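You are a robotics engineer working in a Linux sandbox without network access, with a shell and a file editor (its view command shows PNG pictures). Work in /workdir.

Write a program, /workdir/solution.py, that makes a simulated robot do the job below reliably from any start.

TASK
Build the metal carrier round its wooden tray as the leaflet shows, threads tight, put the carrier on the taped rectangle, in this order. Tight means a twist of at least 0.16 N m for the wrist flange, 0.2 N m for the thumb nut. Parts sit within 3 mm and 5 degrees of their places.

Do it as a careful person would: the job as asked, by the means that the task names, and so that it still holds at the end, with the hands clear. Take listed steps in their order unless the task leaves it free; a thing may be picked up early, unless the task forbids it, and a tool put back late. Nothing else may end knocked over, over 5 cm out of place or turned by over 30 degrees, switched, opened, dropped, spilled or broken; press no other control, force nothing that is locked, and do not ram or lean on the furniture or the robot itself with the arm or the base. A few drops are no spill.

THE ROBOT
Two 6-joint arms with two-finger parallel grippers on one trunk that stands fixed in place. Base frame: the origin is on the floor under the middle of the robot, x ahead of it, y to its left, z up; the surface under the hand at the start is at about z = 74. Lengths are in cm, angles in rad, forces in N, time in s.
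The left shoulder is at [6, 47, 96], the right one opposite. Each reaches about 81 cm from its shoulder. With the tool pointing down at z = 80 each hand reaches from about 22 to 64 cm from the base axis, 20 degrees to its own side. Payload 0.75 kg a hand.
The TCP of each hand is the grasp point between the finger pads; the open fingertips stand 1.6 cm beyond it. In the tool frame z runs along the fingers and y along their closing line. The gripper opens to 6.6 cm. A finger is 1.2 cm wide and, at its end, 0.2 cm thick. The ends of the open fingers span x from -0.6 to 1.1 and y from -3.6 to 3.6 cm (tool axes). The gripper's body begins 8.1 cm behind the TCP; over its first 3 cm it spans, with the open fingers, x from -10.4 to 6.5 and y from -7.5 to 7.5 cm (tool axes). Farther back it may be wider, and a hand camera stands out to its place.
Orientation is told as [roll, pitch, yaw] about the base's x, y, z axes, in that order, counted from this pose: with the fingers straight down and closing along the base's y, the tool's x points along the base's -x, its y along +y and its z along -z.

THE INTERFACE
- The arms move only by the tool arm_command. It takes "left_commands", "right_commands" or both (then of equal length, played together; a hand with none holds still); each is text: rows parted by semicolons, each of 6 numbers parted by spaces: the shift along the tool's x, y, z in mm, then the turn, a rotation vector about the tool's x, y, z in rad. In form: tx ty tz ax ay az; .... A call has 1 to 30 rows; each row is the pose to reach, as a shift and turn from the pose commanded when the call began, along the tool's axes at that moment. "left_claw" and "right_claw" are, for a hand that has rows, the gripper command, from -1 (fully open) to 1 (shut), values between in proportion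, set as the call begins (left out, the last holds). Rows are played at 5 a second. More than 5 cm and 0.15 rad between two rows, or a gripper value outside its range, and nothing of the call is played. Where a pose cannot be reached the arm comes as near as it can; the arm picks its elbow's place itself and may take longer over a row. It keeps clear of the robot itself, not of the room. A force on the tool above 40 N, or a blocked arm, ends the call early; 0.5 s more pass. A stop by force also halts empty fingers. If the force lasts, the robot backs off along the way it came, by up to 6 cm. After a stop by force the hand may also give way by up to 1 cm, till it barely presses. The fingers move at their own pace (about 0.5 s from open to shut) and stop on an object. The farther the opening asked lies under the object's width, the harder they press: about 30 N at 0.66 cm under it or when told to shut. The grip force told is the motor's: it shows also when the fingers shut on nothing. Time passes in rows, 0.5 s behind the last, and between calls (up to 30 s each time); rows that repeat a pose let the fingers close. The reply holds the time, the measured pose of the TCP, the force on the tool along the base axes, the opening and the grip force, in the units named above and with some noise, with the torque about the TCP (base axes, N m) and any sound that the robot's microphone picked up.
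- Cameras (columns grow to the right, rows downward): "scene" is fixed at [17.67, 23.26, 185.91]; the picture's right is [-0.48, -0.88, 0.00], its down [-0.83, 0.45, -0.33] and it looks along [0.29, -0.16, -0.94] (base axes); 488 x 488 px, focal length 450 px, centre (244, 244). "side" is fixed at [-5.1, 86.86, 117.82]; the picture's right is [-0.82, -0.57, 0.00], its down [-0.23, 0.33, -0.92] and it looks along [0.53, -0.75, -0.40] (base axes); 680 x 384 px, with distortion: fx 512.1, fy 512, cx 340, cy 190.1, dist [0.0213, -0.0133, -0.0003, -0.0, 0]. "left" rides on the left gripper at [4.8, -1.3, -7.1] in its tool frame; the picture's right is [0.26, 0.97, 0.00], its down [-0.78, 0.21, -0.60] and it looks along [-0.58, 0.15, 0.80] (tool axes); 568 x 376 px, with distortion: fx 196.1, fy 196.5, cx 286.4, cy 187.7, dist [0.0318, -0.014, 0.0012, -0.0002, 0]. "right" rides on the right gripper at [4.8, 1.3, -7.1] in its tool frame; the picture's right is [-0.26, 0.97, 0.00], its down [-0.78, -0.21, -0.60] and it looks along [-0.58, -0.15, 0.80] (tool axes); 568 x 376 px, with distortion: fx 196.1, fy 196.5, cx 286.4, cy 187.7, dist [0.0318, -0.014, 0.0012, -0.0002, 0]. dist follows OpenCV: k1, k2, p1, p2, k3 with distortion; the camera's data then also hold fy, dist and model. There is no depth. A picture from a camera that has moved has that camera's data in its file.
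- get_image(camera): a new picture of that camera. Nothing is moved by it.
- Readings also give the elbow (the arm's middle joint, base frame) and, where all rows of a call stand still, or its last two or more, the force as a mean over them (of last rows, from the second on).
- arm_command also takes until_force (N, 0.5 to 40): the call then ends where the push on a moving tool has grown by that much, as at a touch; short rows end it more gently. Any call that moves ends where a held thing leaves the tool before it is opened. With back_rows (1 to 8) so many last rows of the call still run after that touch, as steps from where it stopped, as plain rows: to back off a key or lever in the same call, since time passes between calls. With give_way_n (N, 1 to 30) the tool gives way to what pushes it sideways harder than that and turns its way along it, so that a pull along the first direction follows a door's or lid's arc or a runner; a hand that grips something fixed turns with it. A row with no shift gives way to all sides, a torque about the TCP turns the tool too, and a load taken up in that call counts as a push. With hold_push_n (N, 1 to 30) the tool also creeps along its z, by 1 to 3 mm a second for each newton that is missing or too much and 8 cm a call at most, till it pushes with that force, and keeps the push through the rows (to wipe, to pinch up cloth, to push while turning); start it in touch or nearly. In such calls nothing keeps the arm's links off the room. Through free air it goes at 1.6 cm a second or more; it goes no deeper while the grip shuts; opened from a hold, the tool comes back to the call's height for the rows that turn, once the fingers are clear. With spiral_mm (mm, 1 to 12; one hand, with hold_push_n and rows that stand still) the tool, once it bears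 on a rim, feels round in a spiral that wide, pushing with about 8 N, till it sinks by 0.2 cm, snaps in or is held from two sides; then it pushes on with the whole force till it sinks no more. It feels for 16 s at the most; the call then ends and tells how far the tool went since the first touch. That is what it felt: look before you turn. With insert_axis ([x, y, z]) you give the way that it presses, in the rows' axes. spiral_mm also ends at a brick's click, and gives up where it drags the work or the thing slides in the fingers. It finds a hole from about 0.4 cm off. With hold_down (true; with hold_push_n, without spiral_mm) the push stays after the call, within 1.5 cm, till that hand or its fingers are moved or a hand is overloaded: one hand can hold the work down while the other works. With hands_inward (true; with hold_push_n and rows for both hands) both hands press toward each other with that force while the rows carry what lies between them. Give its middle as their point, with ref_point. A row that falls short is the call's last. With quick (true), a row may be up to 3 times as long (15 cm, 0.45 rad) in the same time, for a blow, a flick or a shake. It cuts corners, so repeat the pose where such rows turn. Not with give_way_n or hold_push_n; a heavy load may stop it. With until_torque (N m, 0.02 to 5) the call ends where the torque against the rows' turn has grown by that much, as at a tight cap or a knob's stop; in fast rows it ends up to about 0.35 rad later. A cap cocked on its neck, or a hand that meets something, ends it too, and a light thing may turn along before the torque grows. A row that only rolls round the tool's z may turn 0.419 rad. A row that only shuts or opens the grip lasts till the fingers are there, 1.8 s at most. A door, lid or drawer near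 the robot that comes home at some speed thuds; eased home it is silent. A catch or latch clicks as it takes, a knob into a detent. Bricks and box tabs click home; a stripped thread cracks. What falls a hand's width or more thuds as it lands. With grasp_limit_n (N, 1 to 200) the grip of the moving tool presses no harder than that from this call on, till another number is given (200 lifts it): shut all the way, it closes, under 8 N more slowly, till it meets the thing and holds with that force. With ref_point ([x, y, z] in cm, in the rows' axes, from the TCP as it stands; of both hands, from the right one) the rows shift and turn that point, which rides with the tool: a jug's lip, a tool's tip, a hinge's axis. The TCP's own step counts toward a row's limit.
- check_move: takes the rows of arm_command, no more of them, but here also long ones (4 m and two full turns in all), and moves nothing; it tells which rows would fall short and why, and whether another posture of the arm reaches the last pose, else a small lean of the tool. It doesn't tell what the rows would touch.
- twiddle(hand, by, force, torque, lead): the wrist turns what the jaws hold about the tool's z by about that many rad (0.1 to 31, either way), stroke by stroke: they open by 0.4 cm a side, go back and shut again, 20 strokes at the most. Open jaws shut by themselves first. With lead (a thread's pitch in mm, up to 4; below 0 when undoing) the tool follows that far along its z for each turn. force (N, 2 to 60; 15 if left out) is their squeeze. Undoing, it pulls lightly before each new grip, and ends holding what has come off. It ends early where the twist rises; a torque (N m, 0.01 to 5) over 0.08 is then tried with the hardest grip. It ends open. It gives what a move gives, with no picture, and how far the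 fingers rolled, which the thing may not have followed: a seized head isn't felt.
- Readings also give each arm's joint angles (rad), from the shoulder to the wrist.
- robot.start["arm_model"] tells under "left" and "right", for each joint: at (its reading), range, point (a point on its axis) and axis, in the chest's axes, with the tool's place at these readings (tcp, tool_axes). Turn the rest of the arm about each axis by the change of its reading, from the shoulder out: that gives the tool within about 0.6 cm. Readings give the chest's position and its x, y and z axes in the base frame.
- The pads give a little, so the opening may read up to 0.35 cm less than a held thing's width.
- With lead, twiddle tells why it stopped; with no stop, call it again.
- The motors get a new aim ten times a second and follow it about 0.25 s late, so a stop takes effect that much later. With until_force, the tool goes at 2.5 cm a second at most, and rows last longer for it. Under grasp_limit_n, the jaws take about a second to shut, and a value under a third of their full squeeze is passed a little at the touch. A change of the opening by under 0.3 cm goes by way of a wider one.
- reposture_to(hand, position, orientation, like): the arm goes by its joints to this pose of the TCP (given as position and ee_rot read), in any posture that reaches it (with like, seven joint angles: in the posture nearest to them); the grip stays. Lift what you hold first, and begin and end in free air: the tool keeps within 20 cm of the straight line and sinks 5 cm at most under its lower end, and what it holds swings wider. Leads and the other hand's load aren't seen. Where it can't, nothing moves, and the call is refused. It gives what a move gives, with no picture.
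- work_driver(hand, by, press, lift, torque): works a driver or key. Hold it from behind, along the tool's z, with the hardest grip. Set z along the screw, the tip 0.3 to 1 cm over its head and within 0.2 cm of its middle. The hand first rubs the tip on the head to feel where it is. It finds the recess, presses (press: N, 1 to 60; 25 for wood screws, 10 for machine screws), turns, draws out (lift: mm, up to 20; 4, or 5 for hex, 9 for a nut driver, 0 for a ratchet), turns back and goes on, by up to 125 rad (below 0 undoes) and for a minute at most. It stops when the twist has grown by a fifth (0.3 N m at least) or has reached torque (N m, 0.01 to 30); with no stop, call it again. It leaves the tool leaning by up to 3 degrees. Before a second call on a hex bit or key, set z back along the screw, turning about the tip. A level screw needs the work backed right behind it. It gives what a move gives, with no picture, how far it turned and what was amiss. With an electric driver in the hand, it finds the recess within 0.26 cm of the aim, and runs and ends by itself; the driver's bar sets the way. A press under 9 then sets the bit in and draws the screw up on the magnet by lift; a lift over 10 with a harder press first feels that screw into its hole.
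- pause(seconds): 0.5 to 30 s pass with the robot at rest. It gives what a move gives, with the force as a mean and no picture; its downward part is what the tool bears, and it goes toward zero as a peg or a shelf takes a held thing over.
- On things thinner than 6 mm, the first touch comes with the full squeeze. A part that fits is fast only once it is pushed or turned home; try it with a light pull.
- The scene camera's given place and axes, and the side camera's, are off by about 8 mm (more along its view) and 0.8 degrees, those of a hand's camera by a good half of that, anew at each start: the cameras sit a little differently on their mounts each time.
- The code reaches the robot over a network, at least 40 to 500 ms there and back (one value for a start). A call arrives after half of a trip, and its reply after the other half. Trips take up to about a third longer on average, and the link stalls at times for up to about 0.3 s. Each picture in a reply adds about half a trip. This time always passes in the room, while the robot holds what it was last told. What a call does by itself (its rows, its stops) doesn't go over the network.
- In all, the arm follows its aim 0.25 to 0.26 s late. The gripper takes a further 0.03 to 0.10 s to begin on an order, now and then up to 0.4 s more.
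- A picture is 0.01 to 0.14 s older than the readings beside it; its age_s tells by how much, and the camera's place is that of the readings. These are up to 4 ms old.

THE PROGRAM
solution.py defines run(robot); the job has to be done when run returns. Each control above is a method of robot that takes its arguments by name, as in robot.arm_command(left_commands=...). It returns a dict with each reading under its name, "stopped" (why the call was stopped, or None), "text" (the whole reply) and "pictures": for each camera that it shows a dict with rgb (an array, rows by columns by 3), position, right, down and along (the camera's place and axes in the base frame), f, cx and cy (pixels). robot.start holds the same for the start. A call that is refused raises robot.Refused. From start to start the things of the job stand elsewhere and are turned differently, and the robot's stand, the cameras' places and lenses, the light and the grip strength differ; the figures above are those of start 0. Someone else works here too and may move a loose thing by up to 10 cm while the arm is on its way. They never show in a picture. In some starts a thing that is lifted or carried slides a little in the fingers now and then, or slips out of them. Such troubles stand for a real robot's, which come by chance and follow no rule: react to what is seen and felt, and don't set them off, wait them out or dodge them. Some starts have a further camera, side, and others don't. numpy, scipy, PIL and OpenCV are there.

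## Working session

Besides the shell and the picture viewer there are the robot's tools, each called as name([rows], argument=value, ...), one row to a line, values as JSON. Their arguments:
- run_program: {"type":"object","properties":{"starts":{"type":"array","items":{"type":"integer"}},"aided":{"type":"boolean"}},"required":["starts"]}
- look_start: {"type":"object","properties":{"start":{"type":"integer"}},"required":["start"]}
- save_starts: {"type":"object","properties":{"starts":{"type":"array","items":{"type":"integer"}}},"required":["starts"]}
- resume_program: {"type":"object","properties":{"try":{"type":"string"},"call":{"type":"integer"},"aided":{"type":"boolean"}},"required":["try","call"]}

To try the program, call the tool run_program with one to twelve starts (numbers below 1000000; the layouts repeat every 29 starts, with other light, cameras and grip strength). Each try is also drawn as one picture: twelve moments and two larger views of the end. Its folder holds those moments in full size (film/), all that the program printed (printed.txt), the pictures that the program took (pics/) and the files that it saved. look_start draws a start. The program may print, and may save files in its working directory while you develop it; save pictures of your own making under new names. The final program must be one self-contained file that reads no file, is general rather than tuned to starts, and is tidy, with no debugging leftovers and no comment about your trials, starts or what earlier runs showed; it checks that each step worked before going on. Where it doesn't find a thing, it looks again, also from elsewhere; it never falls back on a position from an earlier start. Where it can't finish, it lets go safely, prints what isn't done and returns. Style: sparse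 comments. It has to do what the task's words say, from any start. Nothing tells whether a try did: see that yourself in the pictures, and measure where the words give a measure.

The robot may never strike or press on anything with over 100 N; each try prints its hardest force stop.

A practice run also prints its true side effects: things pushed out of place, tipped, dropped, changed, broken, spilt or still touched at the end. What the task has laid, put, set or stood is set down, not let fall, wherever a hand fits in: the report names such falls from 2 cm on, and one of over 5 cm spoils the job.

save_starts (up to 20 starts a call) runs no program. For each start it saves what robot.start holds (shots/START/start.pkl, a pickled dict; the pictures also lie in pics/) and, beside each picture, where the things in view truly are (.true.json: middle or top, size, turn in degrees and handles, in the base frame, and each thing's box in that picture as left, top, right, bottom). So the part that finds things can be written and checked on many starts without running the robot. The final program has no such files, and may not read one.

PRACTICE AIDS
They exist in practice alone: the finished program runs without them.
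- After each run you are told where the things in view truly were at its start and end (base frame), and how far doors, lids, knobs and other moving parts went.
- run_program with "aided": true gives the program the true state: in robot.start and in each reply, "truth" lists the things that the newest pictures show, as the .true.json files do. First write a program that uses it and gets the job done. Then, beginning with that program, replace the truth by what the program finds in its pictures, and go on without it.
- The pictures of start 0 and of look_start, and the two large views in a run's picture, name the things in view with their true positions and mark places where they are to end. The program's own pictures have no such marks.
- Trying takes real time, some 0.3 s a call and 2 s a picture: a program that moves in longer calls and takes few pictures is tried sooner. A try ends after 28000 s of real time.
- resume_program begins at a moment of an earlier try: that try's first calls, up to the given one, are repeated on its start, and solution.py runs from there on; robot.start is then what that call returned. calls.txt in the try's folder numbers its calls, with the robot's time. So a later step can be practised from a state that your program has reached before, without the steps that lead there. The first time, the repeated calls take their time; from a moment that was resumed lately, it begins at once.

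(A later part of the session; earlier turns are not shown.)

```bash
cd /workdir && cat src/i_hands.py src/j_carrier.py
```

```text
# ---------------------------------------------------------------- taking and putting

class Grips:
    """Ways to hold a thing: tool poses in its frame that bring a point of the pads to one of the given points.

    Shut with a skew on a flat thing, the pads bring it into line with them once it is free: that is held.
    """

    def __init__(self, points, yaws, leans, width, gape, above, pad, skews=(0,), askew=20.0, extra=0.0, press=0.0):
        k, yaw, lean, self.skew = grid(range(len(points)), yaws, np.radians(leans), np.radians(skews)).T
        points, canted = np.array(points, float)[k.astype(int)], Rz(yaw) @ Rx(self.skew)
        points[:, 2] += np.maximum((TIP[2] - pad[2]) * (np.cos(lean) - 1) + 0.46 * np.abs(np.sin(lean)), 0)
        self.pose, self.held = (Pose(points - R @ pad, R) for R in (canted @ Ry(lean) @ DOWN, Rz(yaw) @ Ry(lean) @ DOWN))
        self.up, self.cost = canted[:, :, 2], extra + 2 * lean ** 2 + askew * np.abs(self.skew)
        self.width, self.gape, self.above, self.pad, self.press = width, gape, above, pad, press

    def __getitem__(self, i):
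        some = copy.copy(self)
        for name in ("pose", "held", "up", "cost", "skew"):
            setattr(some, name, getattr(self, name)[i])
        return some

    def over(self, pose, height):
        return pose @ self.pose.shifted(height * self.up)


ENDS, ACROSS, ROUND = (0, PI), (-PI / 2, PI / 2), np.arange(24) * PI / 12
LEANS, FAR = np.arange(-45, 46, 15), (-30, -15, 15, 25, 35, 42, 48, 54, 59)
HANDLES = Grips(grid((-HANDLE, HANDLE), (0, -2, 2), [HANDLE_Z]), ACROSS, LEANS[1:-1], 0.95, 3.0, 2.2, vec(0.3, 0, 0.3),
                np.outer(SIDES, (7, 18, 28, 37, 46, 55)).ravel(), 1.0)
HANDLES.cost += 0.5 * np.abs(HANDLES.pose(HANDLES.pad)[:, 1])
PLATES = Grips(grid([0], (-2.8, -1.9, 1.9, 2.8), [14.15]), ACROSS, LEANS, 0.38, 2.2, 2.1, vec(0.43, 0, 0.65),
               (0, -6, 6, -12, 12, -18, 18, -24, 24, -29, 29))
PLATES.cost += np.abs(PLATES.pose(PLATES.pad)[:, 1]) * np.where(PLATES.skew, 1.5, 0.3)
GRIPS = {
    "carrier": HANDLES[HANDLES.up[:, 0] * HANDLES.pose.p[:, 0] > 0],
    "tray": Grips([(0, s * 8.745, 1.63) for s in SIDES], ENDS, LEANS, 0.35, 1.4, 1.4, vec(0.43, 0, 1.1)),
    "cartridge": Grips([(x, 0, -0.08) for x in (-0.8, -2, -3.2, 0.2)], ENDS, LEANS, 1.85, 2.9, 1.6, vec(0.43, 0, 1.3),
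                       (0, -6, 6), 40.0, press=0.15),
    "plate": PLATES,
    "head": Grips([(0, 0, 2.0)], ENDS, LEANS, 3.55, 5.2, 3.2, vec(0.43, 0, 0.7)),
    "nut": Grips([(0, 0, 1.0)], ROUND, [0], 2.45, 3.8, 1.6, vec(0, 0, 0.85)),
    "flange": Grips([(0, 0, 3.1)], ROUND, [0], 4.1, 5.6, 2.1, vec(0, 0, 0.3)),
    "coupler": Grips([(0, 0, 1.8)], ROUND, [0], 1.45, 3.0, 2.5, vec(0.3, 0, 0.5)),
}
FETCHING = {
    "head": Grips([(0, 0, 4.0)], ROUND, FAR[2:], 0.55, 2.0, 1.5, vec(0.43, 0, 1.1), extra=8),
    "nut": Grips([(0, 0, 1.0)], ROUND, FAR, 2.45, 3.8, 1.6, vec(0.43, 0, 1.1)),
    "flange": Grips([(0, 0, 3.1)], ROUND, FAR, 4.1, 5.6, 1.9, vec(0.43, 0, 0.8)),
    "coupler": Grips([(0, 0, z) for z in (2.0, 2.6)], ROUND, FAR, 1.4, 3.0, 1.9, vec(0.43, 0, 0.9)),
}
IN_HAND = spread(0.1, 0.05, 0.1, 0.01, 0.02, 0.01)


def variants(thing):
    """The turns about the upright that leave a thing as it is."""
    return Pose(R=Rz(np.arange(0, 2 * PI - 0.01, thing.period or PI / 12)))


class Hands(Bench):
    """Picks things up, sets them down, and passes them over the table from arm to arm."""

    def effort(self, arm, poses, height):
        return np.maximum(arm.strain(poses), arm.strain(poses.shifted(height * EZ)))

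    def passable(self, arm, room, poses, way):
        """Which tool poses the hand can come to from that far off."""
        free, way = np.ones(len(poses.p), bool), way + 0 * poses.p
        for share in (0, 0.4, 1):
            free[free] = room(joints(arm.name, poses[free].shifted(share * way[free]))) > -0.03
        return free

    def usable(self, arm, thing, grips, pose):
        """Those of the grips by which an arm can take a thing at that pose, the cheapest first."""
        grips, height = grips[:], grips.above + 1
        grips.cost = grips.cost + self.effort(arm, pose @ grips.pose, height)
        grips = grips[np.argsort(grips.cost)[:min(160, np.isfinite(grips.cost).sum())]]
        room = self.room(arm, *[thing] * (thing is not self.carrier), width=grips.gape)
        return grips[self.passable(arm, room, pose @ grips.pose, height * grips.up @ pose.R.T)]

    def landing(self, arm, thing, grips, targets, height, gape):
        """Cost, grip and target of the cheapest way to put a thing, held by one of the grips, at one of the targets."""
        k, g = grid(range(len(targets.p)), range(len(grips.cost))).T.astype(int)
        poses = targets[k] @ grips.held[g]
        cost = grips.cost[g] + self.effort(arm, poses, height)
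        order = np.argsort(cost)[:np.isfinite(cost).sum()]
        room = self.room(arm, thing, width=gape - 0.35)
        for some in np.split(order, range(24, len(order), 24)):
            for i in some[self.passable(arm, room, poses[some], height * EZ)]:
                return cost[i], grips[g[i]], k[i]
        return np.inf, None, None

    def come_to(self, arm, thing, grip):
        """Brings the open fingers round a thing."""
        if abs(arm.width - grip.gape) > 0.2:
            arm.jaws(grip.gape)
        self.travel(arm, grip.over(thing.pose, grip.above + 1))
        for _ in range(3):
            self.measure([self.picture(arm)], thing)
            goal, over = (grip.over(thing.pose, height) for height in (0, grip.above))
            if not np.isfinite(arm.strain(goal)) or self.room(arm, thing, width=grip.gape)(joints(arm.name, goal)[None]) < -0.3:
                raise Trouble(f"the {thing.name} has to be taken another way")
            near = norm((arm.pose.p - over.p)[:2]) < 0.5 + norm(grip.up[:2])
            arm.line(over, 0.8)
            if near:
                break
        arm.settle(over, within=0.17, height=0.4, tries=2)
        if not arm.line(goal, 0.6, free=False) or arm.pose.p[2] > goal.p[2] + 0.4:
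            raise Trouble(f"the fingers do not get round the {thing.name}")
        arm.settle(goal, within=0.12, height=0.12, tries=3)
        if grip.press:
            arm.line(arm.pose.shifted(-grip.press * EZ), 0.3, free=False)

    def grasp(self, arm, thing, grip):
        self.come_to(arm, thing, grip)
        gently = grip.skew and thing in self.plates
        arm.jaws(0, 8 if gently else 5, grasp_limit_n=8 if gently else 200)
        if not -0.35 < arm.width - grip.width < 0.3 + 2 * abs(grip.skew) * bool(gently):
            raise Trouble(f"the fingers miss the {thing.name}")
        arm.grip = grip

    def take(self, arm, thing, grip, lift=3.0):
        self.grasp(arm, thing, grip)
        thing.origin = copy.copy(thing)
        rel = grip.held.inv if grip.skew else arm.pose.inv @ thing.pose
        rel = rel.shifted(-rel(grip.held(grip.pad))[1] * EY)
        swing = lever(rel.p - grip.pad)
        thing.ride(arm, rel, swing @ IN_HAND @ swing.T * (1 if thing.period else 0.3))
        arm.rise(lift, 0.5)
        if grip.skew:
            arm.jaws(0, 4, grasp_limit_n=200)
        self.check_hold(arm)
        self.measure([self.picture(arm)], thing)

    def let_go(self, arm, opening, height):
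        arm.jaws(opening, 4, grasp_limit_n=200)
        arm.rise(height)

    def set_down(self, arm, target):
        thing = self.holding(arm)
        self.travel(arm, (target @ thing.rel.inv).shifted(2.2 * EZ))
        self.check_hold(arm)
        self.measure([self.picture(arm)], thing)
        goal = target @ thing.rel.inv
        arm.line(goal.shifted(0.8 * EZ), 0.8)
        arm.line(goal.shifted(-0.25 * EZ), 0.35, free=False)
        thing.stand(thing.pose)
        self.let_go(arm, arm.grip.gape, arm.grip.above + 1)
        self.measure([self.picture(arm)], thing)

    def free_spots(self, thing, keep_out=()):
        """Poses at which a thing would stand clear of the table's edge, of the other things and of these shapes."""
        lo, hi = self.table.min(0), self.table.max(0)
        at = grid(np.arange(lo[0], hi[0], 2.0), np.arange(lo[1], hi[1], 2.0), np.arange(0, thing.period or 0.1, PI / 12))
        at = at[np.min([norm(at[:, :2] - s[:2], axis=1) for s in SHOULDER.values()], 0) < 66]
        x, y = thing.shape.boxes[0, 1, :2]
        line, spots = np.linspace((y - x, 0, 1), (x - y, 0, 1), 1 + int(x - y)), flat(*at.T)
        spots = spots[self.inland(spots(line)).min(1) > y + 1.5]
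        boxes = boxes_of([(t.shape, t.pose) for t in self.placed(thing, *self.arms)] + list(keep_out))
        return spots[np.concatenate([box_gaps(boxes, spots[i:i + 300](line), y) for i in range(0, len(spots.p), 300)]) > 2.3]

    def relay(self, thing, taker, suits=lambda pose: True, keep_out=()):
        """Moves a thing to where the taker gets it best, or else nearer to that arm; tells whether it could."""
        spots, turns = self.free_spots(thing, keep_out), variants(thing)[::1 if thing.period else 2]
        worth = np.min([g.cost + taker.strain(spots @ g.pose) for g in GRIPS[thing.name][::1 if thing.period else 6]], 0)
        worth = np.minimum(worth + 0.02 * norm(spots.p - thing.pose.p, axis=1), norm(spots.p - SHOULDER[taker.name], axis=1) / 3)
        plans = []
        for arm, kind in itertools.product(self.arms, (GRIPS, FETCHING)):
            grips = self.usable(arm, thing, kind[thing.name], thing.pose) if thing.name in kind else ()
            if not thing.period:
                grips = grips[np.sort(np.unique(grips.held.R[:, 2].round(2), axis=0, return_index=True)[1])]
            near = np.flatnonzero(norm((spots.p - SHOULDER[arm.name])[:, :2], axis=1) < 73)
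            near = near[np.argsort(worth[near])[:700]]
            for grip in grips[:6]:
                cost = worth[near] + 0.4 * (grip.cost + arm.strain(spots[near][:, None] @ turns @ grip.held).min(1))
                plans += [(c, i, arm, grip) for c, i in zip(cost, near) if c < np.inf]
        tried, chosen = [], None
        for _, i, arm, grip in sorted(plans, key=lambda plan: plan[0]):
            key = np.r_[spots.p[i, :2], 8 * spots[i].yaw, 9 * (arm is taker), 9 * grip.held.R[2]]
            if tried and norm(key - tried, axis=1).min() < 3.5:
                continue
            tried.append(key)
            k = self.landing(arm, thing, grip[None], spots[i] @ turns, 2.5, grip.gape)[2]
            if k is not None and suits(spots[i]):
                chosen = arm, grip, spots[i] @ turns[k]
                break
            if k is not None and not chosen and norm(spots.p[i] - thing.pose.p) > 6:
                chosen = arm, grip, spots[i] @ turns[k]
            if len(tried) > (80 if chosen else 400):
                break
        if chosen:
            arm, grip, target = chosen
            self.take(arm, thing, grip)
            self.set_down(arm, target)
        return bool(chosen)


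# ---------------------------------------------------------------- sliding the carrier

FOOT = np.array([(-10.6, -9.4), (-4, -10.8), (4, -10.8), (10.6, -9.4), (10.6, -5), (13.6, -4.5), (13.6, 4.5), (10.6, 5),
                 (10.6, 9.4), (-10.6, 9.4), (-10.6, 5), (-13.6, 4.5), (-13.6, -4.5), (-10.6, -5)])
FOOT = np.r_[np.linspace(FOOT, np.roll(FOOT, 1, 0), 4, endpoint=False).reshape(-1, 2), grid((-5, 5), (-5, 5))]
FOOT = np.c_[FOOT, np.full(len(FOOT), 0.2)]


def glide(*poses):
    """Table poses in small steps from one of these to the next."""
    out = [np.r_[poses[0].p[:2], poses[0].yaw][None]]
    for pose in poses[1:]:
        last = out[-1][-1]
        d = np.r_[pose.p[:2] - last[:2], wrap(pose.yaw - last[2])]
        out.append(np.linspace(last, last + d, 2 + int(norm(d * (1, 1, 13)) / 0.7))[1:])
    return flat(*np.vstack(out).T)


def trail(start, goal, side, bow):
    """Table poses along a curve on which the carrier follows the handle on that side like a trailer."""
    t = np.linspace(0, 1, 90)[:, None]
    pull = side * norm(goal.p - start.p) / 3
    a, b, c, d = start.p, start.p + bow[0] * pull * start.R[:, 0], goal.p - bow[1] * pull * goal.R[:, 0], goal.p
    at = (1 - t) ** 3 * a + 3 * t * (1 - t) ** 2 * b + 3 * t * t * (1 - t) * c + t ** 3 * d
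    heading = side * ((1 - t) ** 2 * (b - a) + 2 * t * (1 - t) * (c - b) + t * t * (d - c))
    return flat(*at.T[:2], np.arctan2(heading[:, 1], heading[:, 0]))


class Mover(Hands):
    """Slides the carrier over the table by its handles."""

    def loose(self):
        return [t for t in (self.head, self.flange, *self.nuts, *self.couplers) if t.mark]

    def berth(self, poses):
        """The gap between the carrier at these poses and the table's edge or the things that stay where they are."""
        boxes = boxes_of((t.shape, t.pose) for t in self.placed(self.carrier, *self.arms, *self.loose()))
        gaps = [box_gaps(boxes, poses[i:i + 200](FOOT), 0) for i in range(0, len(poses.p), 200)]
        return np.minimum(np.concatenate(gaps), self.inland(poses.p) - 10.5)

    def course(self, goal, tries=1):
        """Of so many free paths for the carrier the one with the least in its way, or None."""
        start, paths = self.carrier.pose, []
        need = min(1.5, self.berth(start[None])[0] - 0.2, self.berth(goal[None])[0] - 0.2)
        for wide in np.linspace(0, 9, 30):
            middle = start.nudged(0.5 * goal.minus(start) + wide * rng.normal(size=6) * (1, 1, 0, 0, 0, 0.04))
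            path = glide(start, middle, goal)
            if len(paths) < tries and self.berth(path).min() > need:
                paths.append(path)
        return min(paths, key=lambda path: len(path.p) + 25 * len(self.in_way(path)), default=None)

    def swept(self, path):
        return [(self.carrier.shape, pose) for pose in path[::-3]]

    def in_way(self, path):
        boxes = boxes_of(self.swept(path))
        return [t for t in self.loose() if box_gaps(boxes, t.pose(t.shape.balls()[:, :3]), t.shape.balls()[:, 3]) < 1.2]

    def towing(self, path, side=0):
        """The arm and grip that take the carrier farthest along a path, and through how many of its poses."""
        plans = []
        for arm in self.arms:
            grips = self.usable(arm, self.carrier, GRIPS["carrier"], path[0])
            for grip in grips[side * grips.pose.p[:, 0] >= 0]:
                cost = grip.cost + arm.strain(path @ grip.pose)
                n = np.argmax(np.r_[cost, np.inf] > max(7, cost[0] + 1))
                plans.append((cost[:n].max() - 30 * n / len(cost), n, arm, grip))
        best = None
        for score, n, arm, grip in sorted(plans, key=lambda plan: plan[0])[:40]:
            if best and best[0] <= score:
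                break
            gaps = self.room(arm, self.carrier, width=grip.gape)(joints(arm.name, path[:n] @ grip.pose))
            free = np.argmax(np.r_[gaps, -9] < min(0.8, gaps[0] - 0.2))
            score += 30 * (n - free) / len(path.p)
            if free >= min(5, len(path.p)) and not (best and best[0] <= score):
                best = score, arm, grip, free
        return best and best[1:]

    def drag(self, path, side=0, within=0.6):
        """Slides the carrier along a path for as far as one grip takes it and it keeps to the path."""
        carrier = self.carrier
        plan = self.towing(path, side) or self.towing(path)
        if not plan:
            raise Trouble("neither hand gets at the carrier's handles")
        arm, grip, n = plan
        self.grasp(arm, carrier, grip)
        rel, handle = carrier.pose.inv @ arm.pose, grip.pose(grip.pad)

        def pull(poses):
            done = arm.follow([np.r_[[arm.angles], joints(arm.name, poses @ rel)]], 0.7, free=False)
            carrier.stand(arm.pose @ rel.inv, 0.6, 0.06)
            self.measure([self.picture(arm)], carrier)
            return done and arm.width > 0.5 and norm(arm.pose(grip.pad) - carrier.pose(handle)) < 1.5

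        try:
            for i in range(1, n, 20):
                stretch_of = path[i:min(i + 20, n)]
                if not pull(stretch_of) or norm(carrier.pose.minus(stretch_of[-1]) * (1, 1, 0, 0, 0, 13)) > 3.5:
                    return
            lead = np.zeros(3)
            for _ in range(4 * (n == len(path.p))):
                miss = (path[-1](handle) - carrier.pose(handle)) * (1, 1, 0)
                lead = lead + 0.8 * miss
                if norm(miss) < within or not pull(glide(carrier.pose, path[-1].shifted(lead))[1:]):
                    return
        finally:
            arm.rest()
            arm.jaws(grip.gape, 4)
            arm.line(arm.pose.shifted((grip.above + 0.5) * carrier.pose.R @ grip.up), 0.8, free=False)

    def review(self):
        """Makes sure from above that the loose things still are where they were."""
        for arm in self.arms:
            self.park(arm)
        view = self.picture(self.scene)
        for thing in [t for t in (self.carrier, self.tray, *self.loose()) if t.mark]:
            fit = self.fit(view, thing, thing.pose, thing.mark.cov + spread(0.3, 0.3, 0.01, 0.001, 0.001, 0.01), True)
            if (fit.part < 0.3 or fit.share + fit.tint < 1.4) and not self.confirm(thing):
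                thing.lose()
                self.find(thing)

    def shift_carrier(self, goal):
        path = None
        for _ in range(12):
            if norm(goal.minus(self.carrier.pose) * (1, 1, 0, 0, 0, 13)) < 1.6:
                return
            self.review()
            path = path or self.course(goal, 12)
            if path is None:
                raise Trouble("the carrier has no free way")
            blocking = self.in_way(path)
            if not blocking:
                self.drag(path)
            if not any([self.relay(thing, self.builder, keep_out=self.swept(path)) for thing in blocking]):
                path = None
        raise Trouble("the carrier does not get to its place")

    def station(self, cost, suits):
        """The cheapest free place for the carrier that suits; cost rates an array of poses."""
        now = self.carrier.pose
        spots = flat(*grid(np.arange(26, 66, 1.5), np.arange(-45, 46, 1.5), now.yaw + np.arange(-7, 8) * PI / 12).T)
        price = cost(spots) + 0.03 * norm(spots.p - now.p, axis=1) + 0.8 * np.abs(wrap(spots.yaw - now.yaw))
        order = np.argsort(price)[:min(9000, np.isfinite(price).sum())]
        spots, price = spots[order], price[order]
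        gap = self.berth(spots)
        price = np.where(gap > 1.2, price + np.maximum(3.5 - gap, 0), np.inf)
        for i in peaks(np.c_[spots.p, 12 * spots.R[:, :2, 0]], -price, 2.5, 60):
            if self.course(spots[i]) is not None:
                with self.supposing():
                    for thing in self.in_way(spots[i][None]):
                        thing.lose()
                    self.carrier.stand(spots[i])
                    if suits():
                        return spots[i]
        raise Trouble("there is no place to build the carrier")

    def deliver(self):
        """Slides the carrier onto the middle of the rectangle."""
        carrier, handles = self.carrier, vec((-HANDLE, 0, 0), (HANDLE, 0, 0))
        self.confirm(self.tape)
        for _ in range(12):
            goals = self.tape.pose @ variants(self.tape) @ Pose((0, 0.7, 0))
            start = carrier.pose
            goal = goals[np.argmax(goals.R[:, :, 0] @ start.R[:, 0])]
            misses = norm((goal(handles) - start(handles))[:, :2], axis=1)
            if misses.max() < 0.3:
                return
            path, side = glide(start, goal), SIDES[misses.argmax()]
            if norm(goal.p - start.p) > 12:
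                side = np.sign((goal.p - start.p) @ goal.R[:, 0])
                paths = [trail(start, goal, side, bow) for bow in grid((1, 0.7, 0.45), (1, 1.4))]
                path = max(paths, key=lambda poses: min(self.berth(poses).min(), 1))
                if self.berth(path).min() < 0:
                    path, side = self.course(goal), 0
            self.drag(path, side, 0.12)
            view = self.look(carrier.pose.p + 6 * EZ, 30, 38) if norm(goal.p - carrier.pose.p) < 6 else None
            if view:
                self.spot(view, self.tape)
                self.measure([view], carrier)
        raise Trouble("the carrier does not come to rest on the rectangle")
```

```bash
cd /workdir && cat src/k_job.py; echo ------; cat dv/hooks.py; echo ------; cat dv/log.py; echo -----; cat dv/e5.py; echo ----; cat build.py
```

```text
# ---------------------------------------------------------------- the job

TOP = FRAME + 15.0
SEATED = spread(0.1, 0.1, 0.03, 0.002, 0.002, 0.01)


class Seat:
    """The place of a part on its base; mouth is how far above it the part first meets anything.

    The part's points have to be brought within so much of their places, and the fingers may open to gape there.
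    """

    def __init__(self, base, at, mouth, points, within, gape, yaw=0.0, play=SEATED, watched=False):
        self.base, self.rel, self.mouth, self.within, self.play = base, Pose(at, Rz(yaw)), mouth, within, play
        self.points, self.gape, self.watched, self.thing = np.array(points, float), gape, watched, None

    @property
    def pose(self):
        return self.base.pose @ self.rel

    def nearest(self, thing, pose):
        """The seated pose that is nearest to a pose of the thing."""
        rel = self.pose.inv @ pose
        if thing.name == "cartridge":
            return self.pose @ Pose(R=Rx(np.arctan2(rel.R[2, 1], rel.R[2, 2])))
        return self.pose @ Pose(R=Rz(rel.yaw - (wrap(rel.yaw, thing.period) if thing.period else 0)))

    def miss(self, thing):
        """How a thing lies off the seat, in the seat's axes."""
        return both(self.pose.R.T) @ thing.pose.minus(self.nearest(thing, thing.pose))

    def holds(self, thing):
        miss = self.miss(thing)
        return np.abs(miss[:2]).max() < 0.38 and -0.4 < miss[2] < 0.25 and norm(miss[3:]) < 0.06


class Job(Mover):
    def __init__(self, robot):
        super().__init__(robot)
        self.builder, carrier, head = self.left, self.carrier, self.head
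        self.tray_seat = Seat(carrier, (0, 0, FRAME), 2.1, oblong(7.3, 6, 0), 0.1, 1.2, watched=True)
        self.grooves = [Seat(self.tray, (0, PITCH * (i - 2), 1.35), 1.85, [(-6.8, 0, 0), (6.8, 0, 0)], 0.13,
                             2.8 if i % 4 else 2.3, PI * i, IN_GROOVE) for i in range(5)]
        self.slots = [Seat(carrier, (s * SLOT, 0, FRAME), 2.1, [(0, -6, 0), (0, 6, 0)], 0.09, 1.4,
                           play=spread(0.04, 0.08, 0.03, 0.003, 0.02, 0.005), watched=True) for s in SIDES]
        self.head_seat = Seat(carrier, (0, 0, TOP), ROD_TOP - TOP, [(-ROD, 0, 0), (ROD, 0, 0)], 0.08, 5.2,
                              play=spread(0.05, 0.05, 0.04, 0.01, 0.003, 0.005))
        self.rods = [Seat(head, (s * ROD, 0, 0.68), ROD_TOP - TOP - 0.68, [(0, 0, 0)], 0.08, 3.3) for s in SIDES]
        self.stud = Seat(head, (0, 0, 3.26), 1.34, [(0, 0, 0)], 0.08, 5.6)
        self.nipples = [Seat(head, (s * NIPPLE, 0, 3.16), 1.14, [(0, 0, 0)], 0.08, 3.0) for s in SIDES]

    def prepare(self):
        self.survey()
        for arm in self.arms:
            self.calibrate(arm, 6)
        for thing in self.missing():
            self.find(thing)
        self.builder = min(self.arms, key=lambda arm: norm(self.pad.pose.p - SHOULDER[arm.name]))
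        for thing in self.loose():
            if not any(s.mark is thing.mark and s.eye is not self.scene for s in self.sightings) and not self.confirm(thing):
                self.mistakes.append((thing, thing.pose.p))
                thing.mark = None
                self.find(thing)
        self.find_tips()

    def find_tips(self):
        """Sees which way each cartridge points."""
        unsure = [t for t in self.cartridges if t.base is self.pad]
        for _ in range(5):
            view = self.look(self.pad.pose.p + EZ, 22, 30)
            if view and self.spot(view, self.pad):
                for thing in list(unsure):
                    play = turned(thing.play, self.pad.pose.R)
                    fits = [self.fit(view, thing, pose, 2 * play) for pose in thing.pose @ Pose(R=Rz(ENDS))]
                    worse, better = sorted(fits, key=lambda fit: fit.score)
                    if better.part > 0.6 and better.score > max(0.95, worse.score + 0.15):
                        thing.ride(self.pad, thing.home @ Pose(R=Rz(ENDS[fits.index(better)])), thing.play)
                        unsure.remove(thing)
            if not unsure:
                return
        raise Trouble("the cartridges are not made out")

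    def route_to(self, thing, seat, pose=None):
        """Cost and grip of the builder's cheapest way to take a thing straight to a seat."""
        grips = self.usable(self.builder, thing, GRIPS[thing.name], pose or thing.pose)
        grips = grips if thing.period else grips[:1]
        return self.landing(self.builder, thing, grips, seat.pose @ variants(thing), seat.mouth + 1.5, seat.gape)[:2]

    def fetch(self, things, seat):
        """Gets one of the things into the builder's hand, held so that it can go to the seat."""
        for _ in range(4):
            cost, grip, thing = min(((*self.route_to(t, seat), t) for t in things), key=lambda plan: plan[0])
            if cost < (7 if thing.name in FETCHING else np.inf):
                return self.take(self.builder, thing, grip)
            movable = sorted((t for t in things if t.name in FETCHING), key=lambda t: norm(t.pose.p - seat.pose.p))
            if not any(self.relay(t, self.builder, lambda pose: self.route_to(t, seat, pose)[0] < 5.5) for t in movable):
                break
        if not grip:
            raise Trouble(f"the {things[0].name} cannot be brought to its place")
        self.take(self.builder, thing, grip)

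    def bring(self, arm, thing, seat):
        grip = copy.copy(arm.grip)
        grip.held, targets = thing.rel.inv, seat.pose @ variants(thing)
        k = self.landing(arm, thing, grip[None], targets, seat.mouth + 1.5, seat.gape)[2]
        if k is None:
            k = np.argmin(self.effort(arm, targets @ thing.rel.inv, seat.mouth + 1.5))
        self.travel(arm, (targets[k] @ thing.rel.inv).shifted((seat.mouth + 1.5) * EZ))

    def watch(self, arm, thing):
        """Brings the other hand's camera to where it sees a held thing from the side."""
        def rate(sights):
            return 25 * (sights[:, 2] - 0.68) ** 2 + 12 * np.maximum(0.5 - np.abs(sights @ thing.pose.R[:, 0]), 0) * upright

        upright, other = thing in self.plates, self.other(arm)
        other.jaws(OPEN, 2)
        if not self.approach(thing.pose.p + 3 * upright * EZ, 26, 36, [other], 0.6, rate):
            raise Trouble(f"the {other.name} camera cannot be brought to the {thing.name}")

    def sight(self, arm, thing, seat):
        """The tool's pose with the thing seated, by what the cameras show of both."""
        self.check_hold(arm)
        self.measure([self.picture(eye) for eye in [self.other(arm)] * seat.watched + [arm]], seat.base, thing)
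        return seat.nearest(thing, thing.pose) @ thing.rel.inv

    def align(self, arm, thing, seat):
        """Holds a thing just over the mouth of its seat; gives the tool's pose with the thing seated."""
        for _ in range(4):
            goal = self.sight(arm, thing, seat)
            over, points = goal.shifted((seat.mouth + 0.45) * EZ), thing.rel(seat.points)
            miss = over(points) - arm.pose(points)
            if norm(miss[:, :2], axis=1).max() < 0.35 and np.abs(miss[:, 2]).max() < 0.6:
                break
            if norm(miss[:, :2], axis=1).max() > 0.6 or miss[:, 2].max() > 0.3:
                arm.line(over.shifted(0.7 * EZ), 0.8)
            arm.line(over, 0.6)
        for _ in range(3):
            if arm.settle(over, points, seat.within, 0.25, 1):
                break
            arm.line(over.shifted(0.5 * EZ), 0.6)
            arm.line(over, 0.4)
        return goal

    def lower(self, arm, goal, heights):
        """Goes down by stages, feeling round where it is held up; tells whether it got through."""
        turn = np.linspace(0, 4 * PI, 48)
        round_about = np.c_[np.cos(turn), np.sin(turn), 0 * turn] * np.minimum(0.1 + turn / 50, 4 * PI - turn)[:, None]
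        for height in heights:
            aim = goal.shifted(height * EZ)
            arm.line(aim, 0.35, free=False)
            if arm.pose.p[2] > goal.p[2] + max(height, 0) + 0.3:
                arm.follow([joints(arm.name, aim.shifted(round_about))], 0.4, free=False)
                if arm.pose.p[2] > goal.p[2] + max(height, 0) + 0.35:
                    return False
        return True

    def lay(self, arm, thing, seat):
        if seat.watched:
            self.watch(arm, thing)
        for _ in range(5):
            goal = self.align(arm, thing, seat)
            if self.lower(arm, goal, np.linspace(seat.mouth - 0.5, -0.2, 4 if seat.watched else 3)):
                self.sight(arm, thing, seat)
                if seat.holds(thing):
                    return
            arm.rise(goal.p[2] + seat.mouth + 1.0 - arm.pose.p[2], 0.5)
        raise Trouble(f"the {thing.name} does not go into its place")

    def install(self, things, seat, fasten):
        """Takes one of the things to a seat, and sees that it is there."""
        arm = self.builder
        if not self.holding(arm):
            self.fetch([t for t in things if t.on(self.carrier)] or things, seat)
        thing = self.holding(arm)
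        self.bring(arm, thing, seat)
        fasten(arm, thing, seat)
        arm.rest()
        thing.ride(seat.base, seat.base.pose.inv @ thing.pose, 4 * SEATED + seat.play)
        self.let_go(arm, seat.gape, arm.grip.above + 1)
        self.measure([self.picture(eye) for eye in [self.other(arm)] * seat.watched + [arm]], thing)
        if not seat.holds(thing):
            raise Trouble(f"the {thing.name} does not sit right")
        thing.home, thing.play = seat.base.pose.inv @ seat.nearest(thing, thing.pose), seat.play
        seat.thing = thing

    def recover(self, trouble):
        """Frees the hands of what they do not hold, and finds again what has gone astray."""
        for arm in self.arms:
            if arm not in self.parked:
                if not self.holding(arm) and arm.width < 1.2:
                    arm.jaws(1.4)
                if self.room(arm)(arm.angles[None]) < 0.5:
                    arm.rise(2.5)
        if isinstance(trouble, Unseen) and trouble.thing.stack[0].mark and not self.confirm(trouble.thing.stack[0]):
            trouble.thing.stack[0].lose()
        for thing in self.missing():
            self.find(thing)

    def persist(self, step, *args):
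        for _ in range(5):
            try:
                return step(*args)
            except Trouble as trouble:
                self.recover(trouble)
        step(*args)

    def fill(self, things, seats, fasten):
        for seat in seats:
            self.persist(self.install, [t for t in things if all(s.thing is not t for s in seats)], seat, fasten)

    def place_for_tray(self):
        arm, seat = self.builder, self.tray_seat

        def cost(spots):
            grips = self.usable(arm, self.tray, GRIPS["tray"], self.tray.pose)
            seats = spots[:, None] @ seat.rel @ variants(self.tray)
            return np.min([g.cost + arm.strain(seats @ g.held).min(1) for g in grips] + [np.full(len(spots.p), 99)], 0)

        if self.route_to(self.tray, seat)[0] > 8:
            self.shift_carrier(self.station(cost, lambda: self.route_to(self.tray, seat)[0] < 6))

    def framed(self):
        return self.supposing(*zip(self.plates, self.slots), (self.head, self.head_seat))

    def gather(self, station):
        """Fetches early the parts that the carrier, built at that place, would cut off."""
        def reached(pose):
            with self.supposing(*zip(self.plates, self.slots)) if thing is self.head else self.framed():
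                self.carrier.stand(station)
                return any(self.usable(arm, thing, kind[thing.name], pose).cost.size
                           for arm in self.arms for kind in (GRIPS, FETCHING))

        for thing in 2 * self.loose():
            if not reached(thing.pose):
                self.relay(thing, self.builder, reached, self.swept(self.course(station, 12) or station[None]))

    def place_for_building(self):
        def cost(spots):
            wrists = spots(vec((-ROD, 0, TOP + 5 + WRIST), (ROD, 0, TOP + 5 + WRIST), (0, 0, TOP + 9 + WRIST)))
            reach = norm(wrists - SHOULDER[self.builder.name], axis=2)
            askew = 2 * np.abs(wrap(spots.yaw - self.tape.pose.yaw, PI))
            return np.where(reach.max(1) < 58, ((np.maximum(reach - 51, 0) / 2.5) ** 2).sum(1) + askew, np.inf)

        def suits():
            if not all(self.route_to(thing, seat)[1] for thing, seat in zip(self.cartridges, self.grooves)):
                return False
            with self.supposing():
                for seat in self.slots:
                    cost, plate = min(((self.route_to(t, seat)[0], t) for t in self.plates if t.on(self.rack)),
                                      key=lambda plan: plan[0])
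                    plate.ride(seat.base, seat.rel, seat.play)
                    if cost == np.inf:
                        return False
            with self.framed():
                return self.towing(glide(self.carrier.pose, self.carrier.pose.shifted(8 * unit(self.tape.pose.p - self.carrier.pose.p))))

        station = self.station(cost, suits)
        self.gather(station)
        self.shift_carrier(station)
        self.gather(self.carrier.pose)

    def screw_on(self, arm, thing, seat):
        raise NotImplementedError

    def click_on(self, arm, thing, seat):
        raise NotImplementedError

    def steps(self):
        return [("finding the parts", self.prepare),
                ("room for the tray", lambda: self.persist(self.place_for_tray)),
                ("the tray", lambda: self.fill([self.tray], [self.tray_seat], self.lay)),
                ("room for building", lambda: self.persist(self.place_for_building)),
                ("the cartridges", lambda: self.fill(self.cartridges, self.grooves, self.lay)),
                ("the side plates", lambda: self.fill(self.plates, self.slots, self.lay)),
                ("the head", lambda: self.fill([self.head], [self.head_seat], self.lay)),
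                ("the thumb nuts", lambda: self.fill(self.nuts, self.rods, self.screw_on)),
                ("the flange", lambda: self.fill([self.flange], [self.stud], self.screw_on)),
                ("the couplers", lambda: self.fill(self.couplers, self.nipples, self.click_on)),
                ("the carrier onto the rectangle", lambda: self.persist(self.deliver))]
------


# ======== development hooks
import pickle, time, traceback, copy
np.set_printoptions(precision=3, suppress=True, linewidth=200)
class D: pics=[]; calls=[]; lines=[]; t=0; B=None; truth=None; n=0; cpu=0
def say(*a):
    D.lines.append('[%d %.0fs p%d] '%(D.n,D.t,len(D.pics))+' '.join(str(x) for x in a))
def PP(T): return None if T is None else (np.array(T.p),np.array(T.R))
def fmt(T): return '(%.2f %.2f %.2f y%.1f t%.1f)'%(*T.p,np.degrees(T.yaw),np.degrees(np.arccos(min(1,abs(T.R[2,2])))))
class Proxy:
    def __init__(s,r): s._r=r; s.start=r.start; s.Refused=r.Refused; D.truth=r.start.get('truth')
    def __getattr__(s,k):
        f=getattr(s._r,k)
        def g(**a):
            D.n+=1
            try: r=f(**a)
            except Exception as e: say('REFUSED',k,str(e)[:300]); raise
            D.t=r.get('time',D.t)
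            if r.get('truth'): D.truth=r['truth']
            D.calls.append((k,{x:y for x,y in a.items()},{x:y for x,y in r.items() if x not in('pictures','arm_model')}))
            if k=='get_image': D.last=dict(r['pictures'][a['camera']]); D.last['truth']=r.get('truth')
            else:
                keys=('time:','left_','right_','chest','left joints','right joints')
                extra=[l for l in r['text'].split('\n') if l and not l.startswith(keys)]
                if extra: say('  <%s>'%k,' | '.join(extra)[:500])
            return r
        return g
def state(B): return [(t.name,PP(t.pose)) if t.known else (t.name,None) for t in B.things]
def wrapm(cls,name):
    def deco(h):
        f=getattr(cls,name); setattr(cls,name,lambda self,*a,**k:h(f,self,*a,**k))
    return deco
@wrapm(Bench,'picture')
def _(f,B,eye):
    v=f(B,eye); D.B=B; p=D.last; p.update(cam=eye.name,q=v.q.copy(),width=getattr(eye,'width',0),n=D.n,t=D.t,fits=[],x=eye.x.copy(),mount=PP(eye.mount),state=state(B))
    p['rgb']=cv2.imencode('.png',p['rgb'])[1]; v.rec=p; v.i=len(D.pics); D.pics.append(p); return v
@wrapm(Bench,'fit')
def _(f,B,view,thing,pose,cov,whole=False):
    r=f(B,view,thing,pose,cov,whole)
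    if not whole:
        d=r.pose.minus(pose)
        view.rec['fits'].append(dict(i=B.things.index(thing),rel=PP(r.rel),guess=PP(pose),share=r.share,tint=r.tint,part=r.part,info=getattr(r,'info',None),held=thing.base is view.eye))
        say('   fit pic',view.i,view.eye.name,thing.name,'sh%.2f ti%.2f pa%.2f off%.1f'%(r.share,r.tint,r.part,getattr(r,'off',0)),'d',np.round(d[:3],2),np.round(np.degrees(d[3:]),1))
    return r
@wrapm(Bench,'hunt')
def _(f,B,view,thing,*a,**k):
    r=f(B,view,thing,*a,**k); say('hunt',view.i,thing.name,fmt(thing.pose) if r else 'NO',k); return r
def dump():
    B=D.B
    out=dict(pics=D.pics,calls=D.calls)
    if B:
        out['x']={e.name:e.x for e in B.arms+[B.scene]}; out['state']=state(B)
        ids={}
        out['sight']=[dict(eye=s.eye.name,q=s.q,mark=None if s.mark is None else ids.setdefault(id(s.mark),len(ids)),pose=s.mark and PP(s.mark.pose),rel=PP(s.rel),W=s.weight,miss=s.miss) for s in B.sightings]
        for a in B.arms: say(a.name,'x',np.round(np.degrees(a.x[:6]),2),np.round(a.x[6:9],2),np.round(np.degrees(a.x[9:]),2),'stick',np.round(a.stick*1000,1))
    pickle.dump(out,open('data.pkl','wb')); open('log.txt','w').write('\n'.join(D.lines)+'\n')
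def tr(name): return [t for t in D.truth if name in t['name']]
def devrun(main,robot):
    t0=time.time(); c0=time.process_time()
    try: main(Proxy(robot))
    except Exception: say(traceback.format_exc()); print(traceback.format_exc()[-600:])
    say('real %.0f cpu %.0f'%(time.time()-t0,time.process_time()-c0)); print(D.lines[-1]); dump()
------
# ---- event log and snapshots
def loc(thing):
    """truth of the thing nearest to the belief, in the true carrier's frame"""
    key={'tray':'tray','plate':'plate','head':'head'}.get(thing.name,thing.name)
    L=tr(key); C=tr('carrier')
    if not L: return 'T?'
    ref=thing.pose.p if thing.known else thing.last
    t=min(L,key=lambda t:norm(np.array(t.get('centre',t.get('top')))-ref)); c=np.array(t.get('centre',t.get('top')))
    if not C: return 'T%s y%s t%s'%(c,t.get('yaw'),t.get('tilt'))
    C=C[0]; F=flat(*C['centre'][:2],np.radians(C['yaw']))@Pose((0,.7,0))
    return 'T%s y%.0f t%s'%(np.round(F.inv(c),2),(t.get('yaw',0)-C['yaw']+180)%360-180,t.get('tilt'))
def mm(m): return '[%s|%s]'%(' '.join('%.2f'%v for v in m[:3]),' '.join('%.1f'%v for v in np.degrees(m[3:])))
def ff(a): return 'w%.2f F%s'%(a.width,np.round(a.reply[a.name+'_force']))
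@wrapm(Hands,'take')
def _(f,B,arm,thing,grip,*a,**k):
    say('* take',arm.name,thing.name,fmt(thing.pose),'lean%.0f skew%.0f cost%.1f'%(np.degrees(np.arcsin(grip.held.R[2,0])),np.degrees(grip.skew),grip.cost))
    r=f(B,arm,thing,grip,*a,**k); say('  taken',ff(arm),'inhand',mm(thing.rel.minus(grip.held.inv)) if thing.period and thing.name!='cartridge' else np.round(thing.rel(grip.held(grip.pad))-grip.pad,2),loc(thing)); return r
@wrapm(Hands,'set_down')
def _(f,B,arm,target,*a,**k):
    t=B.holding(arm); r=f(B,arm,target,*a,**k); say('* set_down',t.name,fmt(target),'->',fmt(t.pose)); return r
@wrapm(Mover,'drag')
def _(f,B,path,*a,**k):
    s=B.carrier.pose; r=f(B,path,*a,**k); say('* drag',fmt(s),'for',fmt(path[-1]),'->',fmt(B.carrier.pose),[(t['centre'],t['yaw']) for t in tr('carrier')]); return r
@wrapm(Job,'sight')
def _(f,B,arm,thing,seat):
    r=f(B,arm,thing,seat); say('  sight',thing.name,mm(seat.miss(thing)),ff(arm),loc(thing)); return r
@wrapm(Job,'align')
def _(f,B,arm,thing,seat):
    r=f(B,arm,thing,seat); say('  aligned',mm(seat.miss(thing))); return r
@wrapm(Job,'lower')
def _(f,B,arm,goal,*a,**k):
    n=D.n; r=f(B,arm,goal,*a,**k); say('  lower',r,'calls',D.n-n,mm(arm.pose.minus(goal)),ff(arm)); return r
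@wrapm(Job,'install')
def _(f,B,things,seat,*a):
    r=f(B,things,seat,*a); say('* installed',seat.thing.name,mm(seat.miss(seat.thing)),loc(seat.thing)); return r
@wrapm(Job,'recover')
def _(f,B,trouble):
    tb=traceback.extract_tb(trouble.__traceback__)
    say('* TROUBLE',trouble,'<'.join(x.name for x in tb[::-1] if x.name not in('_','<lambda>'))[:90]); snap(B); return f(B,trouble)
@wrapm(Arm,'settle')
def _(f,a,goal,*x,**k):
    n=D.n; r=f(a,goal,*x,**k); say('   settle',r,D.n-n,mm(a.pose.minus(goal))); return r
class Pk(pickle.Pickler):
    def persistent_id(s,o):
        if isinstance(o,Proxy): return 'robot'
        if isinstance(o,type) and globals().get(o.__name__) is o and o.__module__==__name__: return o.__name__
def snap(B):
    for a in B.arms: a.reply={k:v for k,v in a.reply.items() if k not in('pictures','arm_model')}
    with open('snap%04d.pkl'%D.n,'wb') as f: Pk(f).dump(B)
def unsnap(path,robot):
    class Un(pickle.Unpickler):
        def persistent_load(s,p): return robot if p=='robot' else globals()[p]
    B=Un(open(path,'rb')).load(); D.B=B; D.n=int(path[-8:-4]); return B
def which(robot):
    import glob
    for f in glob.glob('/workdir/shots/*/pics/000_scene.json'):
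        import json
        if norm(np.array(json.load(open(f))['position'])-robot.start['pictures']['scene']['position'])<.02: return int(f.split('/')[3])
def play_steps(B,first=0,last=99):
    for i,(name,step) in enumerate(B.steps()):
        if first<=i<=last:
            say('* STEP',i,name); i and snap(B); step()
-----
def peek(B,arm,thing,seat,tag):
    try: B.measure([B.picture(arm)],seat.base,thing); ok=1
    except Unseen: ok=0
    say('* ',tag,ok,mm(seat.miss(thing)),ff(arm),'tool',fmt(arm.pose),loc(thing))
def screw_on(B,arm,thing,seat):
    goal=B.align(arm,thing,seat); snap(B)
    arm.line(goal.shifted((seat.mouth-.5)*EZ),.3,free=False); peek(B,arm,thing,seat,'lowered')
    arm.play(arm.aim[None][[0,0,0]],hold_push_n=5,spiral_mm=3); arm.guess_aim(arm.told,.5); peek(B,arm,thing,seat,'spiral')
    lead=1.5
    for i in range(7):
        z0=tz(thing); by=6.3 if i==0 else 25
        text=arm.twiddle(by=by,force=15,torque=.3,lead=lead)
        arm.rest(); thing.ride(seat.base,seat.base.pose.inv@thing.pose,spread(.1,.1,.5,.01,.01,.01)); peek(B,arm,thing,seat,'twiddled dz %.2f'%(tz(thing)-z0))
        if i and abs(tz(thing)-z0)<.03: break
        g=GRIPS[thing.name]; g=g[np.argmin(norm((thing.pose@g.pose).minus(arm.pose),axis=1))]
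        arm.line(Pose((thing.pose@g.pose).p,(thing.pose@g.pose).R),.4,free=False)
def tz(thing):
    L=tr(thing.name)
    if not L: return 0
    t=min(L,key=lambda t:norm(np.array(t.get('centre',t.get('top')))-thing.pose.p)); return t.get('centre',t.get('top'))[2]
def click_on(B,arm,thing,seat):
    goal=B.align(arm,thing,seat); snap(B)
    arm.line(goal.shifted((seat.mouth-.5)*EZ),.3,free=False); peek(B,arm,thing,seat,'lowered')
    arm.play(arm.aim[None][[0,0,0]],hold_push_n=20,spiral_mm=3); arm.guess_aim(arm.told,.5); peek(B,arm,thing,seat,'spiral')
    arm.line(arm.pose.shifted(.4*EZ),.3,free=False); peek(B,arm,thing,seat,'pulled')
Job.screw_on=screw_on; Job.click_on=click_on
def main(robot):
    s=which(robot); say('start',s)
    B=Job(robot); D.B=B
    try: play_steps(B)
    finally: snap(B)
----
import sys,glob
s=''.join(open(f).read() for f in sorted(glob.glob('/workdir/src/[a-l]_*.py')))
if len(sys.argv)>1: s+=open('/workdir/dv/hooks.py').read()+open('/workdir/dv/log.py').read()+open('/workdir/dv/%s.py'%sys.argv[1]).read()+'\n\ndef run(robot):\n    devrun(main,robot)\n'
compile(s,'solution.py','exec'); open('/workdir/solution.py','w').write(s); print(len(s.split('\n')),'lines')
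```

```bash
cd /workdir && cat lg.sh; ls runs/009_start33/; grep -n "" runs/009_start33/log.txt | awk -F'[][ ]' '{ if ($2+0>=400) print }' | grep -v "fit pic" | cut -c1-230 | head -70
```

```text
#!/bin/bash
# lg.sh RUN START [level] [from call] [to call]
f=runs/$(printf %03d $((10#$1)))_start$2/log.txt; pat='\] \*'; [ "$3" = 2 ] && pat='\] (\*|  [a-z<])'; [ "$3" = 3 ] && pat='\]'
grep -E "^\[[0-9]+ .*$pat" $f | grep -vE "> stops so far[^|]*$" | awk -v a=${4:-0} -v b=${5:-99999} '{n=substr($1,2)+0; if(n>=a&&n<=b)print}' | sed -E 's/ +/ /g; s/\[ /[/g; s/ \]/]/g; s/74\.0[01] //g; s/ t0\.[0-2]\)/)/g; s/fit pic //' | cut -c1-${W:-190}
calls.txt
data.pkl
film
film.png
log.txt
pics
printed.txt
snap0037.pkl
snap0071.pkl
snap0089.pkl
snap0212.pkl
snap0283.pkl
snap0350.pkl
snap0418.pkl
snap0443.pkl
snap0475.pkl
snap0494.pkl
snap0509.pkl
snap0513.pkl
snap0517.pkl
snap0521.pkl
snap0527.pkl
solution.py
378:[400 721s p96]    settle True 1 [0.05 0.01 0.10|-0.1 -0.0 0.1]
379:[400 721s p96]   aligned [-0.00 0.05 2.94|0.0 -0.1 0.1]
380:[407 743s p96]   lower False calls 7 [0.24 -0.03 0.93|-0.7 -1.3 0.0] w3.75 F[11. -9.  7.]
383:[409 746s p97]   sight head [0.13 0.15 3.08|1.3 0.2 0.1] w3.75 F[ -0.   0. -12.] T[ 0.04  0.01 20.7 ] y0 t1
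384:[410 747s p97]    settle False 1 [-0.00 -0.08 -0.19|0.1 -0.0 0.2]
385:[412 751s p97]    settle True 0 [-0.00 -0.04 -0.17|0.0 0.3 -0.1]
386:[412 751s p97]   aligned [0.04 -0.00 2.68|-0.3 0.0 -0.1]
387:[417 764s p97]   lower False calls 5 [0.12 0.03 0.90|-0.4 -0.8 0.2] w3.75 F[ 7. -5.  9.]
388:[418 767s p97] * TROUBLE the head does not go into its place lay<install<persist
391:[420 768s p98]   sight head [0.21 -0.01 3.84|-0.0 0.5 -0.3] w3.75 F[-12.  11.  -7.] T[ 0.15 -0.08 21.4 ] y0 t1
394:[422 770s p99]   sight head [0.15 0.10 3.07|0.3 -0.2 0.2] w3.75 F[ 4. -5. -0.] T[ 0.14  0.01 20.6 ] y0 t0
395:[423 772s p99]    settle False 1 [-0.00 0.09 -0.02|-0.2 0.1 -0.1]
396:[425 775s p99]    settle True 0 [-0.03 0.02 -0.09|0.0 0.1 -0.1]
397:[425 775s p99]   aligned [-0.02 -0.03 2.76|-0.1 0.0 -0.1]
398:[430 788s p99]   lower False calls 5 [0.14 -0.00 0.93|-0.7 -1.2 0.2] w3.75 F[10. -7.  8.]
401:[432 790s p100]   sight head [0.16 0.08 3.03|1.0 0.1 0.0] w3.75 F[ -0.   1. -12.] T[ 0.15 -0.08 20.6 ] y0 t1
402:[433 792s p100]    settle True 1 [0.02 -0.01 -0.16|0.1 0.3 0.1]
403:[433 792s p100]   aligned [0.01 0.01 2.69|-0.3 0.1 0.1]
404:[438 805s p100]   lower True calls 5 [0.17 -0.04 0.16|-0.2 -0.5 -0.0] w3.75 F[ 13. -10.   1.]
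407:[439 805s p101]   sight head [0.15 0.10 0.11|1.1 -0.2 -0.2] w3.75 F[ 13. -10.   1.] T[ 0.04  0.01 17.7 ] y0 t0
410:[443 810s p102] * installed head [0.16 0.06 0.08|0.6 -0.3 0.0] T[ 0.04  0.01 17.7 ] y0 t0
411:[443 810s p102] * STEP 7 the thumb nuts
412:[443 810s p102] * take left nut (60.90 13.61 74.00 y-0.0 t0.0) lean-30 skew0 cost0.9
414:[447 817s p103]    settle True 0 [0.12 0.02 0.15|0.3 -0.3 0.0]
415:[451 823s p103]    settle True 3 [0.01 0.02 0.10|-0.0 -0.2 0.0]
417:[454 827s p104]   taken w2.50 F[-3.  0. -8.] inhand [ 0.01 -0.04  0.15] T[ 6.4  20.24  3.9 ] y94 t1
420:[461 839s p106] * set_down nut (55.50 30.50 74.00 y-60.0 t0.0) -> (55.56 30.46 73.99 y-59.9 t0.0)
421:[461 839s p106] * take left nut (55.56 30.46 73.99 y-59.9 t0.0) lean0 skew0 cost0.0
423:[465 844s p107]    settle True 1 [0.06 0.00 -0.04|-0.2 -0.1 0.0]
424:[466 846s p107]    settle True 0 [-0.10 -0.03 0.01|0.1 0.4 -0.2]
426:[469 851s p108]   taken w2.51 F[ 3. -0. -7.] inhand [ 0.1  -0.03  0.14] T[-9.8 13.8  4.2] y33 t1
430:[471 856s p109]   sight nut [-0.19 -1.06 3.28|1.5 -0.4 -0.0] w2.51 F[12. -5. -0.] T[-9.91 -1.06 20.2 ] y-62 t1
434:[474 859s p110]   sight nut [0.23 0.04 2.23|0.5 0.1 -0.0] w2.51 F[2. 0. 5.] T[-9.49 -0.02 19.2 ] y-62 t1
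435:[475 860s p110]    settle True 1 [0.04 -0.02 0.02|0.1 -0.2 0.0]
436:[475 860s p110]   aligned [0.01 0.04 2.19|0.2 0.1 -0.0]
440:[477 862s p111] *  lowered 1 [0.30 -0.05 1.59|0.3 -0.1 -0.0] w2.51 F[ 0. -0. 11.] tool (42.06 31.00 93.68 y25.2 t0.3) T[-9.49 -0.02 18.5 ] y-62 t1
441:[478 872s p111]   <arm_command> the left tool went since the first touch: [-0.48, -0.04, -0.83] | stopped in row 3 (left hand): it sank and bears again, or is held from two sides; the commanded pose is now the measured one
445:[479 872s p112] *  spiral 1 [0.29 -0.46 0.73|0.7 0.1 -0.0] w2.44 F[-2. -0.  0.] tool (41.58 30.95 92.88 y25.3 t0.5) T[-9.46 -0.42 18.1 ] y-75 t41
446:[480 920s p112]   <twiddle> fingers rolled: 0.0 | strokes: 0 | stopped: the grip shut on nothing
452:[482 921s p113] *  twiddled dz -0.60 0 [-0.30 -0.41 -0.85|0.5 1.9 -0.0] w0.87 F[ 1. -0. -2.] tool (41.93 31.46 91.29 y128.9 t1.8) T[-9.46 -0.92 17.5 ] y-149 t87
453:[484 967s p113]   <twiddle> heard: thud | stopped: the force on the tool changed by as much as was asked; the commanded pose is now the measured one | fingers rolled: 2.269 | strokes: 2
459:[486 968s p114] *  twiddled dz -16.40 0 [-0.30 -0.41 -0.85|0.5 1.9 -0.0] w6.61 F[-2.  0. -4.] tool (43.71 30.74 92.24 y14.0 t2.6) T[-10.37  -3.36   1.1 ] y140 t0
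460:[488 1037s p114]   <twiddle> fingers rolled: 2.426 | strokes: 3
465:[490 1038s p115] *  twiddled dz 0.00 0 [-0.30 -0.41 -0.85|0.5 1.9 -0.0] w6.55 F[-2.  3. -6.] tool (46.07 27.25 93.30 y-7.5 t3.5) T[-10.36  -3.37   1.1 ] y141 t0
470:[494 1043s p116] * TROUBLE the nut is not where it should be measure<install<persist
473:[500 1049s p119] hunt 118 carrier NO {'ease': 0.0}
474:[502 1051s p120] hunt 119 carrier NO {'ease': 0.0}
475:[504 1059s p121] hunt 120 carrier (43.73 17.49 74.00 y-104.7 t0.0) {'ease': 0.0}
477:[506 1064s p122] * take left nut (45.73 26.94 89.24 y-60.6 t1.9) lean0 skew0 cost0.0
482:[509 1068s p123] * TROUBLE the nut is not where it should be measure<come_to<grasp<take<fetch<install<persist
484:[511 1070s p124] * take left nut (45.74 27.07 89.26 y-60.7 t1.9) lean0 skew0 cost0.0
489:[513 1073s p125] * TROUBLE the nut is not where it should be measure<come_to<grasp<take<fetch<install<persist
491:[515 1075s p126] * take left nut (45.78 27.11 89.25 y-60.9 t1.9) lean0 skew0 cost0.0
496:[517 1077s p127] * TROUBLE the nut is not where it should be measure<come_to<grasp<take<fetch<install<persist
498:[519 1079s p128] * take left nut (45.78 27.10 89.26 y-60.9 t1.9) lean0 skew0 cost0.0
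503:[521 1082s p129] * TROUBLE the nut is not where it should be measure<come_to<grasp<take<fetch<install<persist
506:[525 1085s p131] * take left nut (45.80 27.07 89.26 y-60.8 t1.9) lean0 skew0 cost0.0
511:[527 1087s p132] Traceback (most recent call last):
559:[527 1087s p132] real 1363 cpu 58
560:[527 1087s p132] left x [ 0.52  0.08 -0.23 -0.54 -1.43 -3.75] [ 0.85 -0.31 -1.04] [-0.32  0.1   0.25] stick [ 0.6  0.7 -0.  -0.  -1.   0.4]
561:[527 1087s p132] right x [-1.68 -0.71  0.59  3.65  0.55  0.99] [ 0.03  0.16 -0.48] [ 0.02 -0.17 -0.12] stick [ 0.5 -1.4 -0.2  0.6  0.2  0.2]
```

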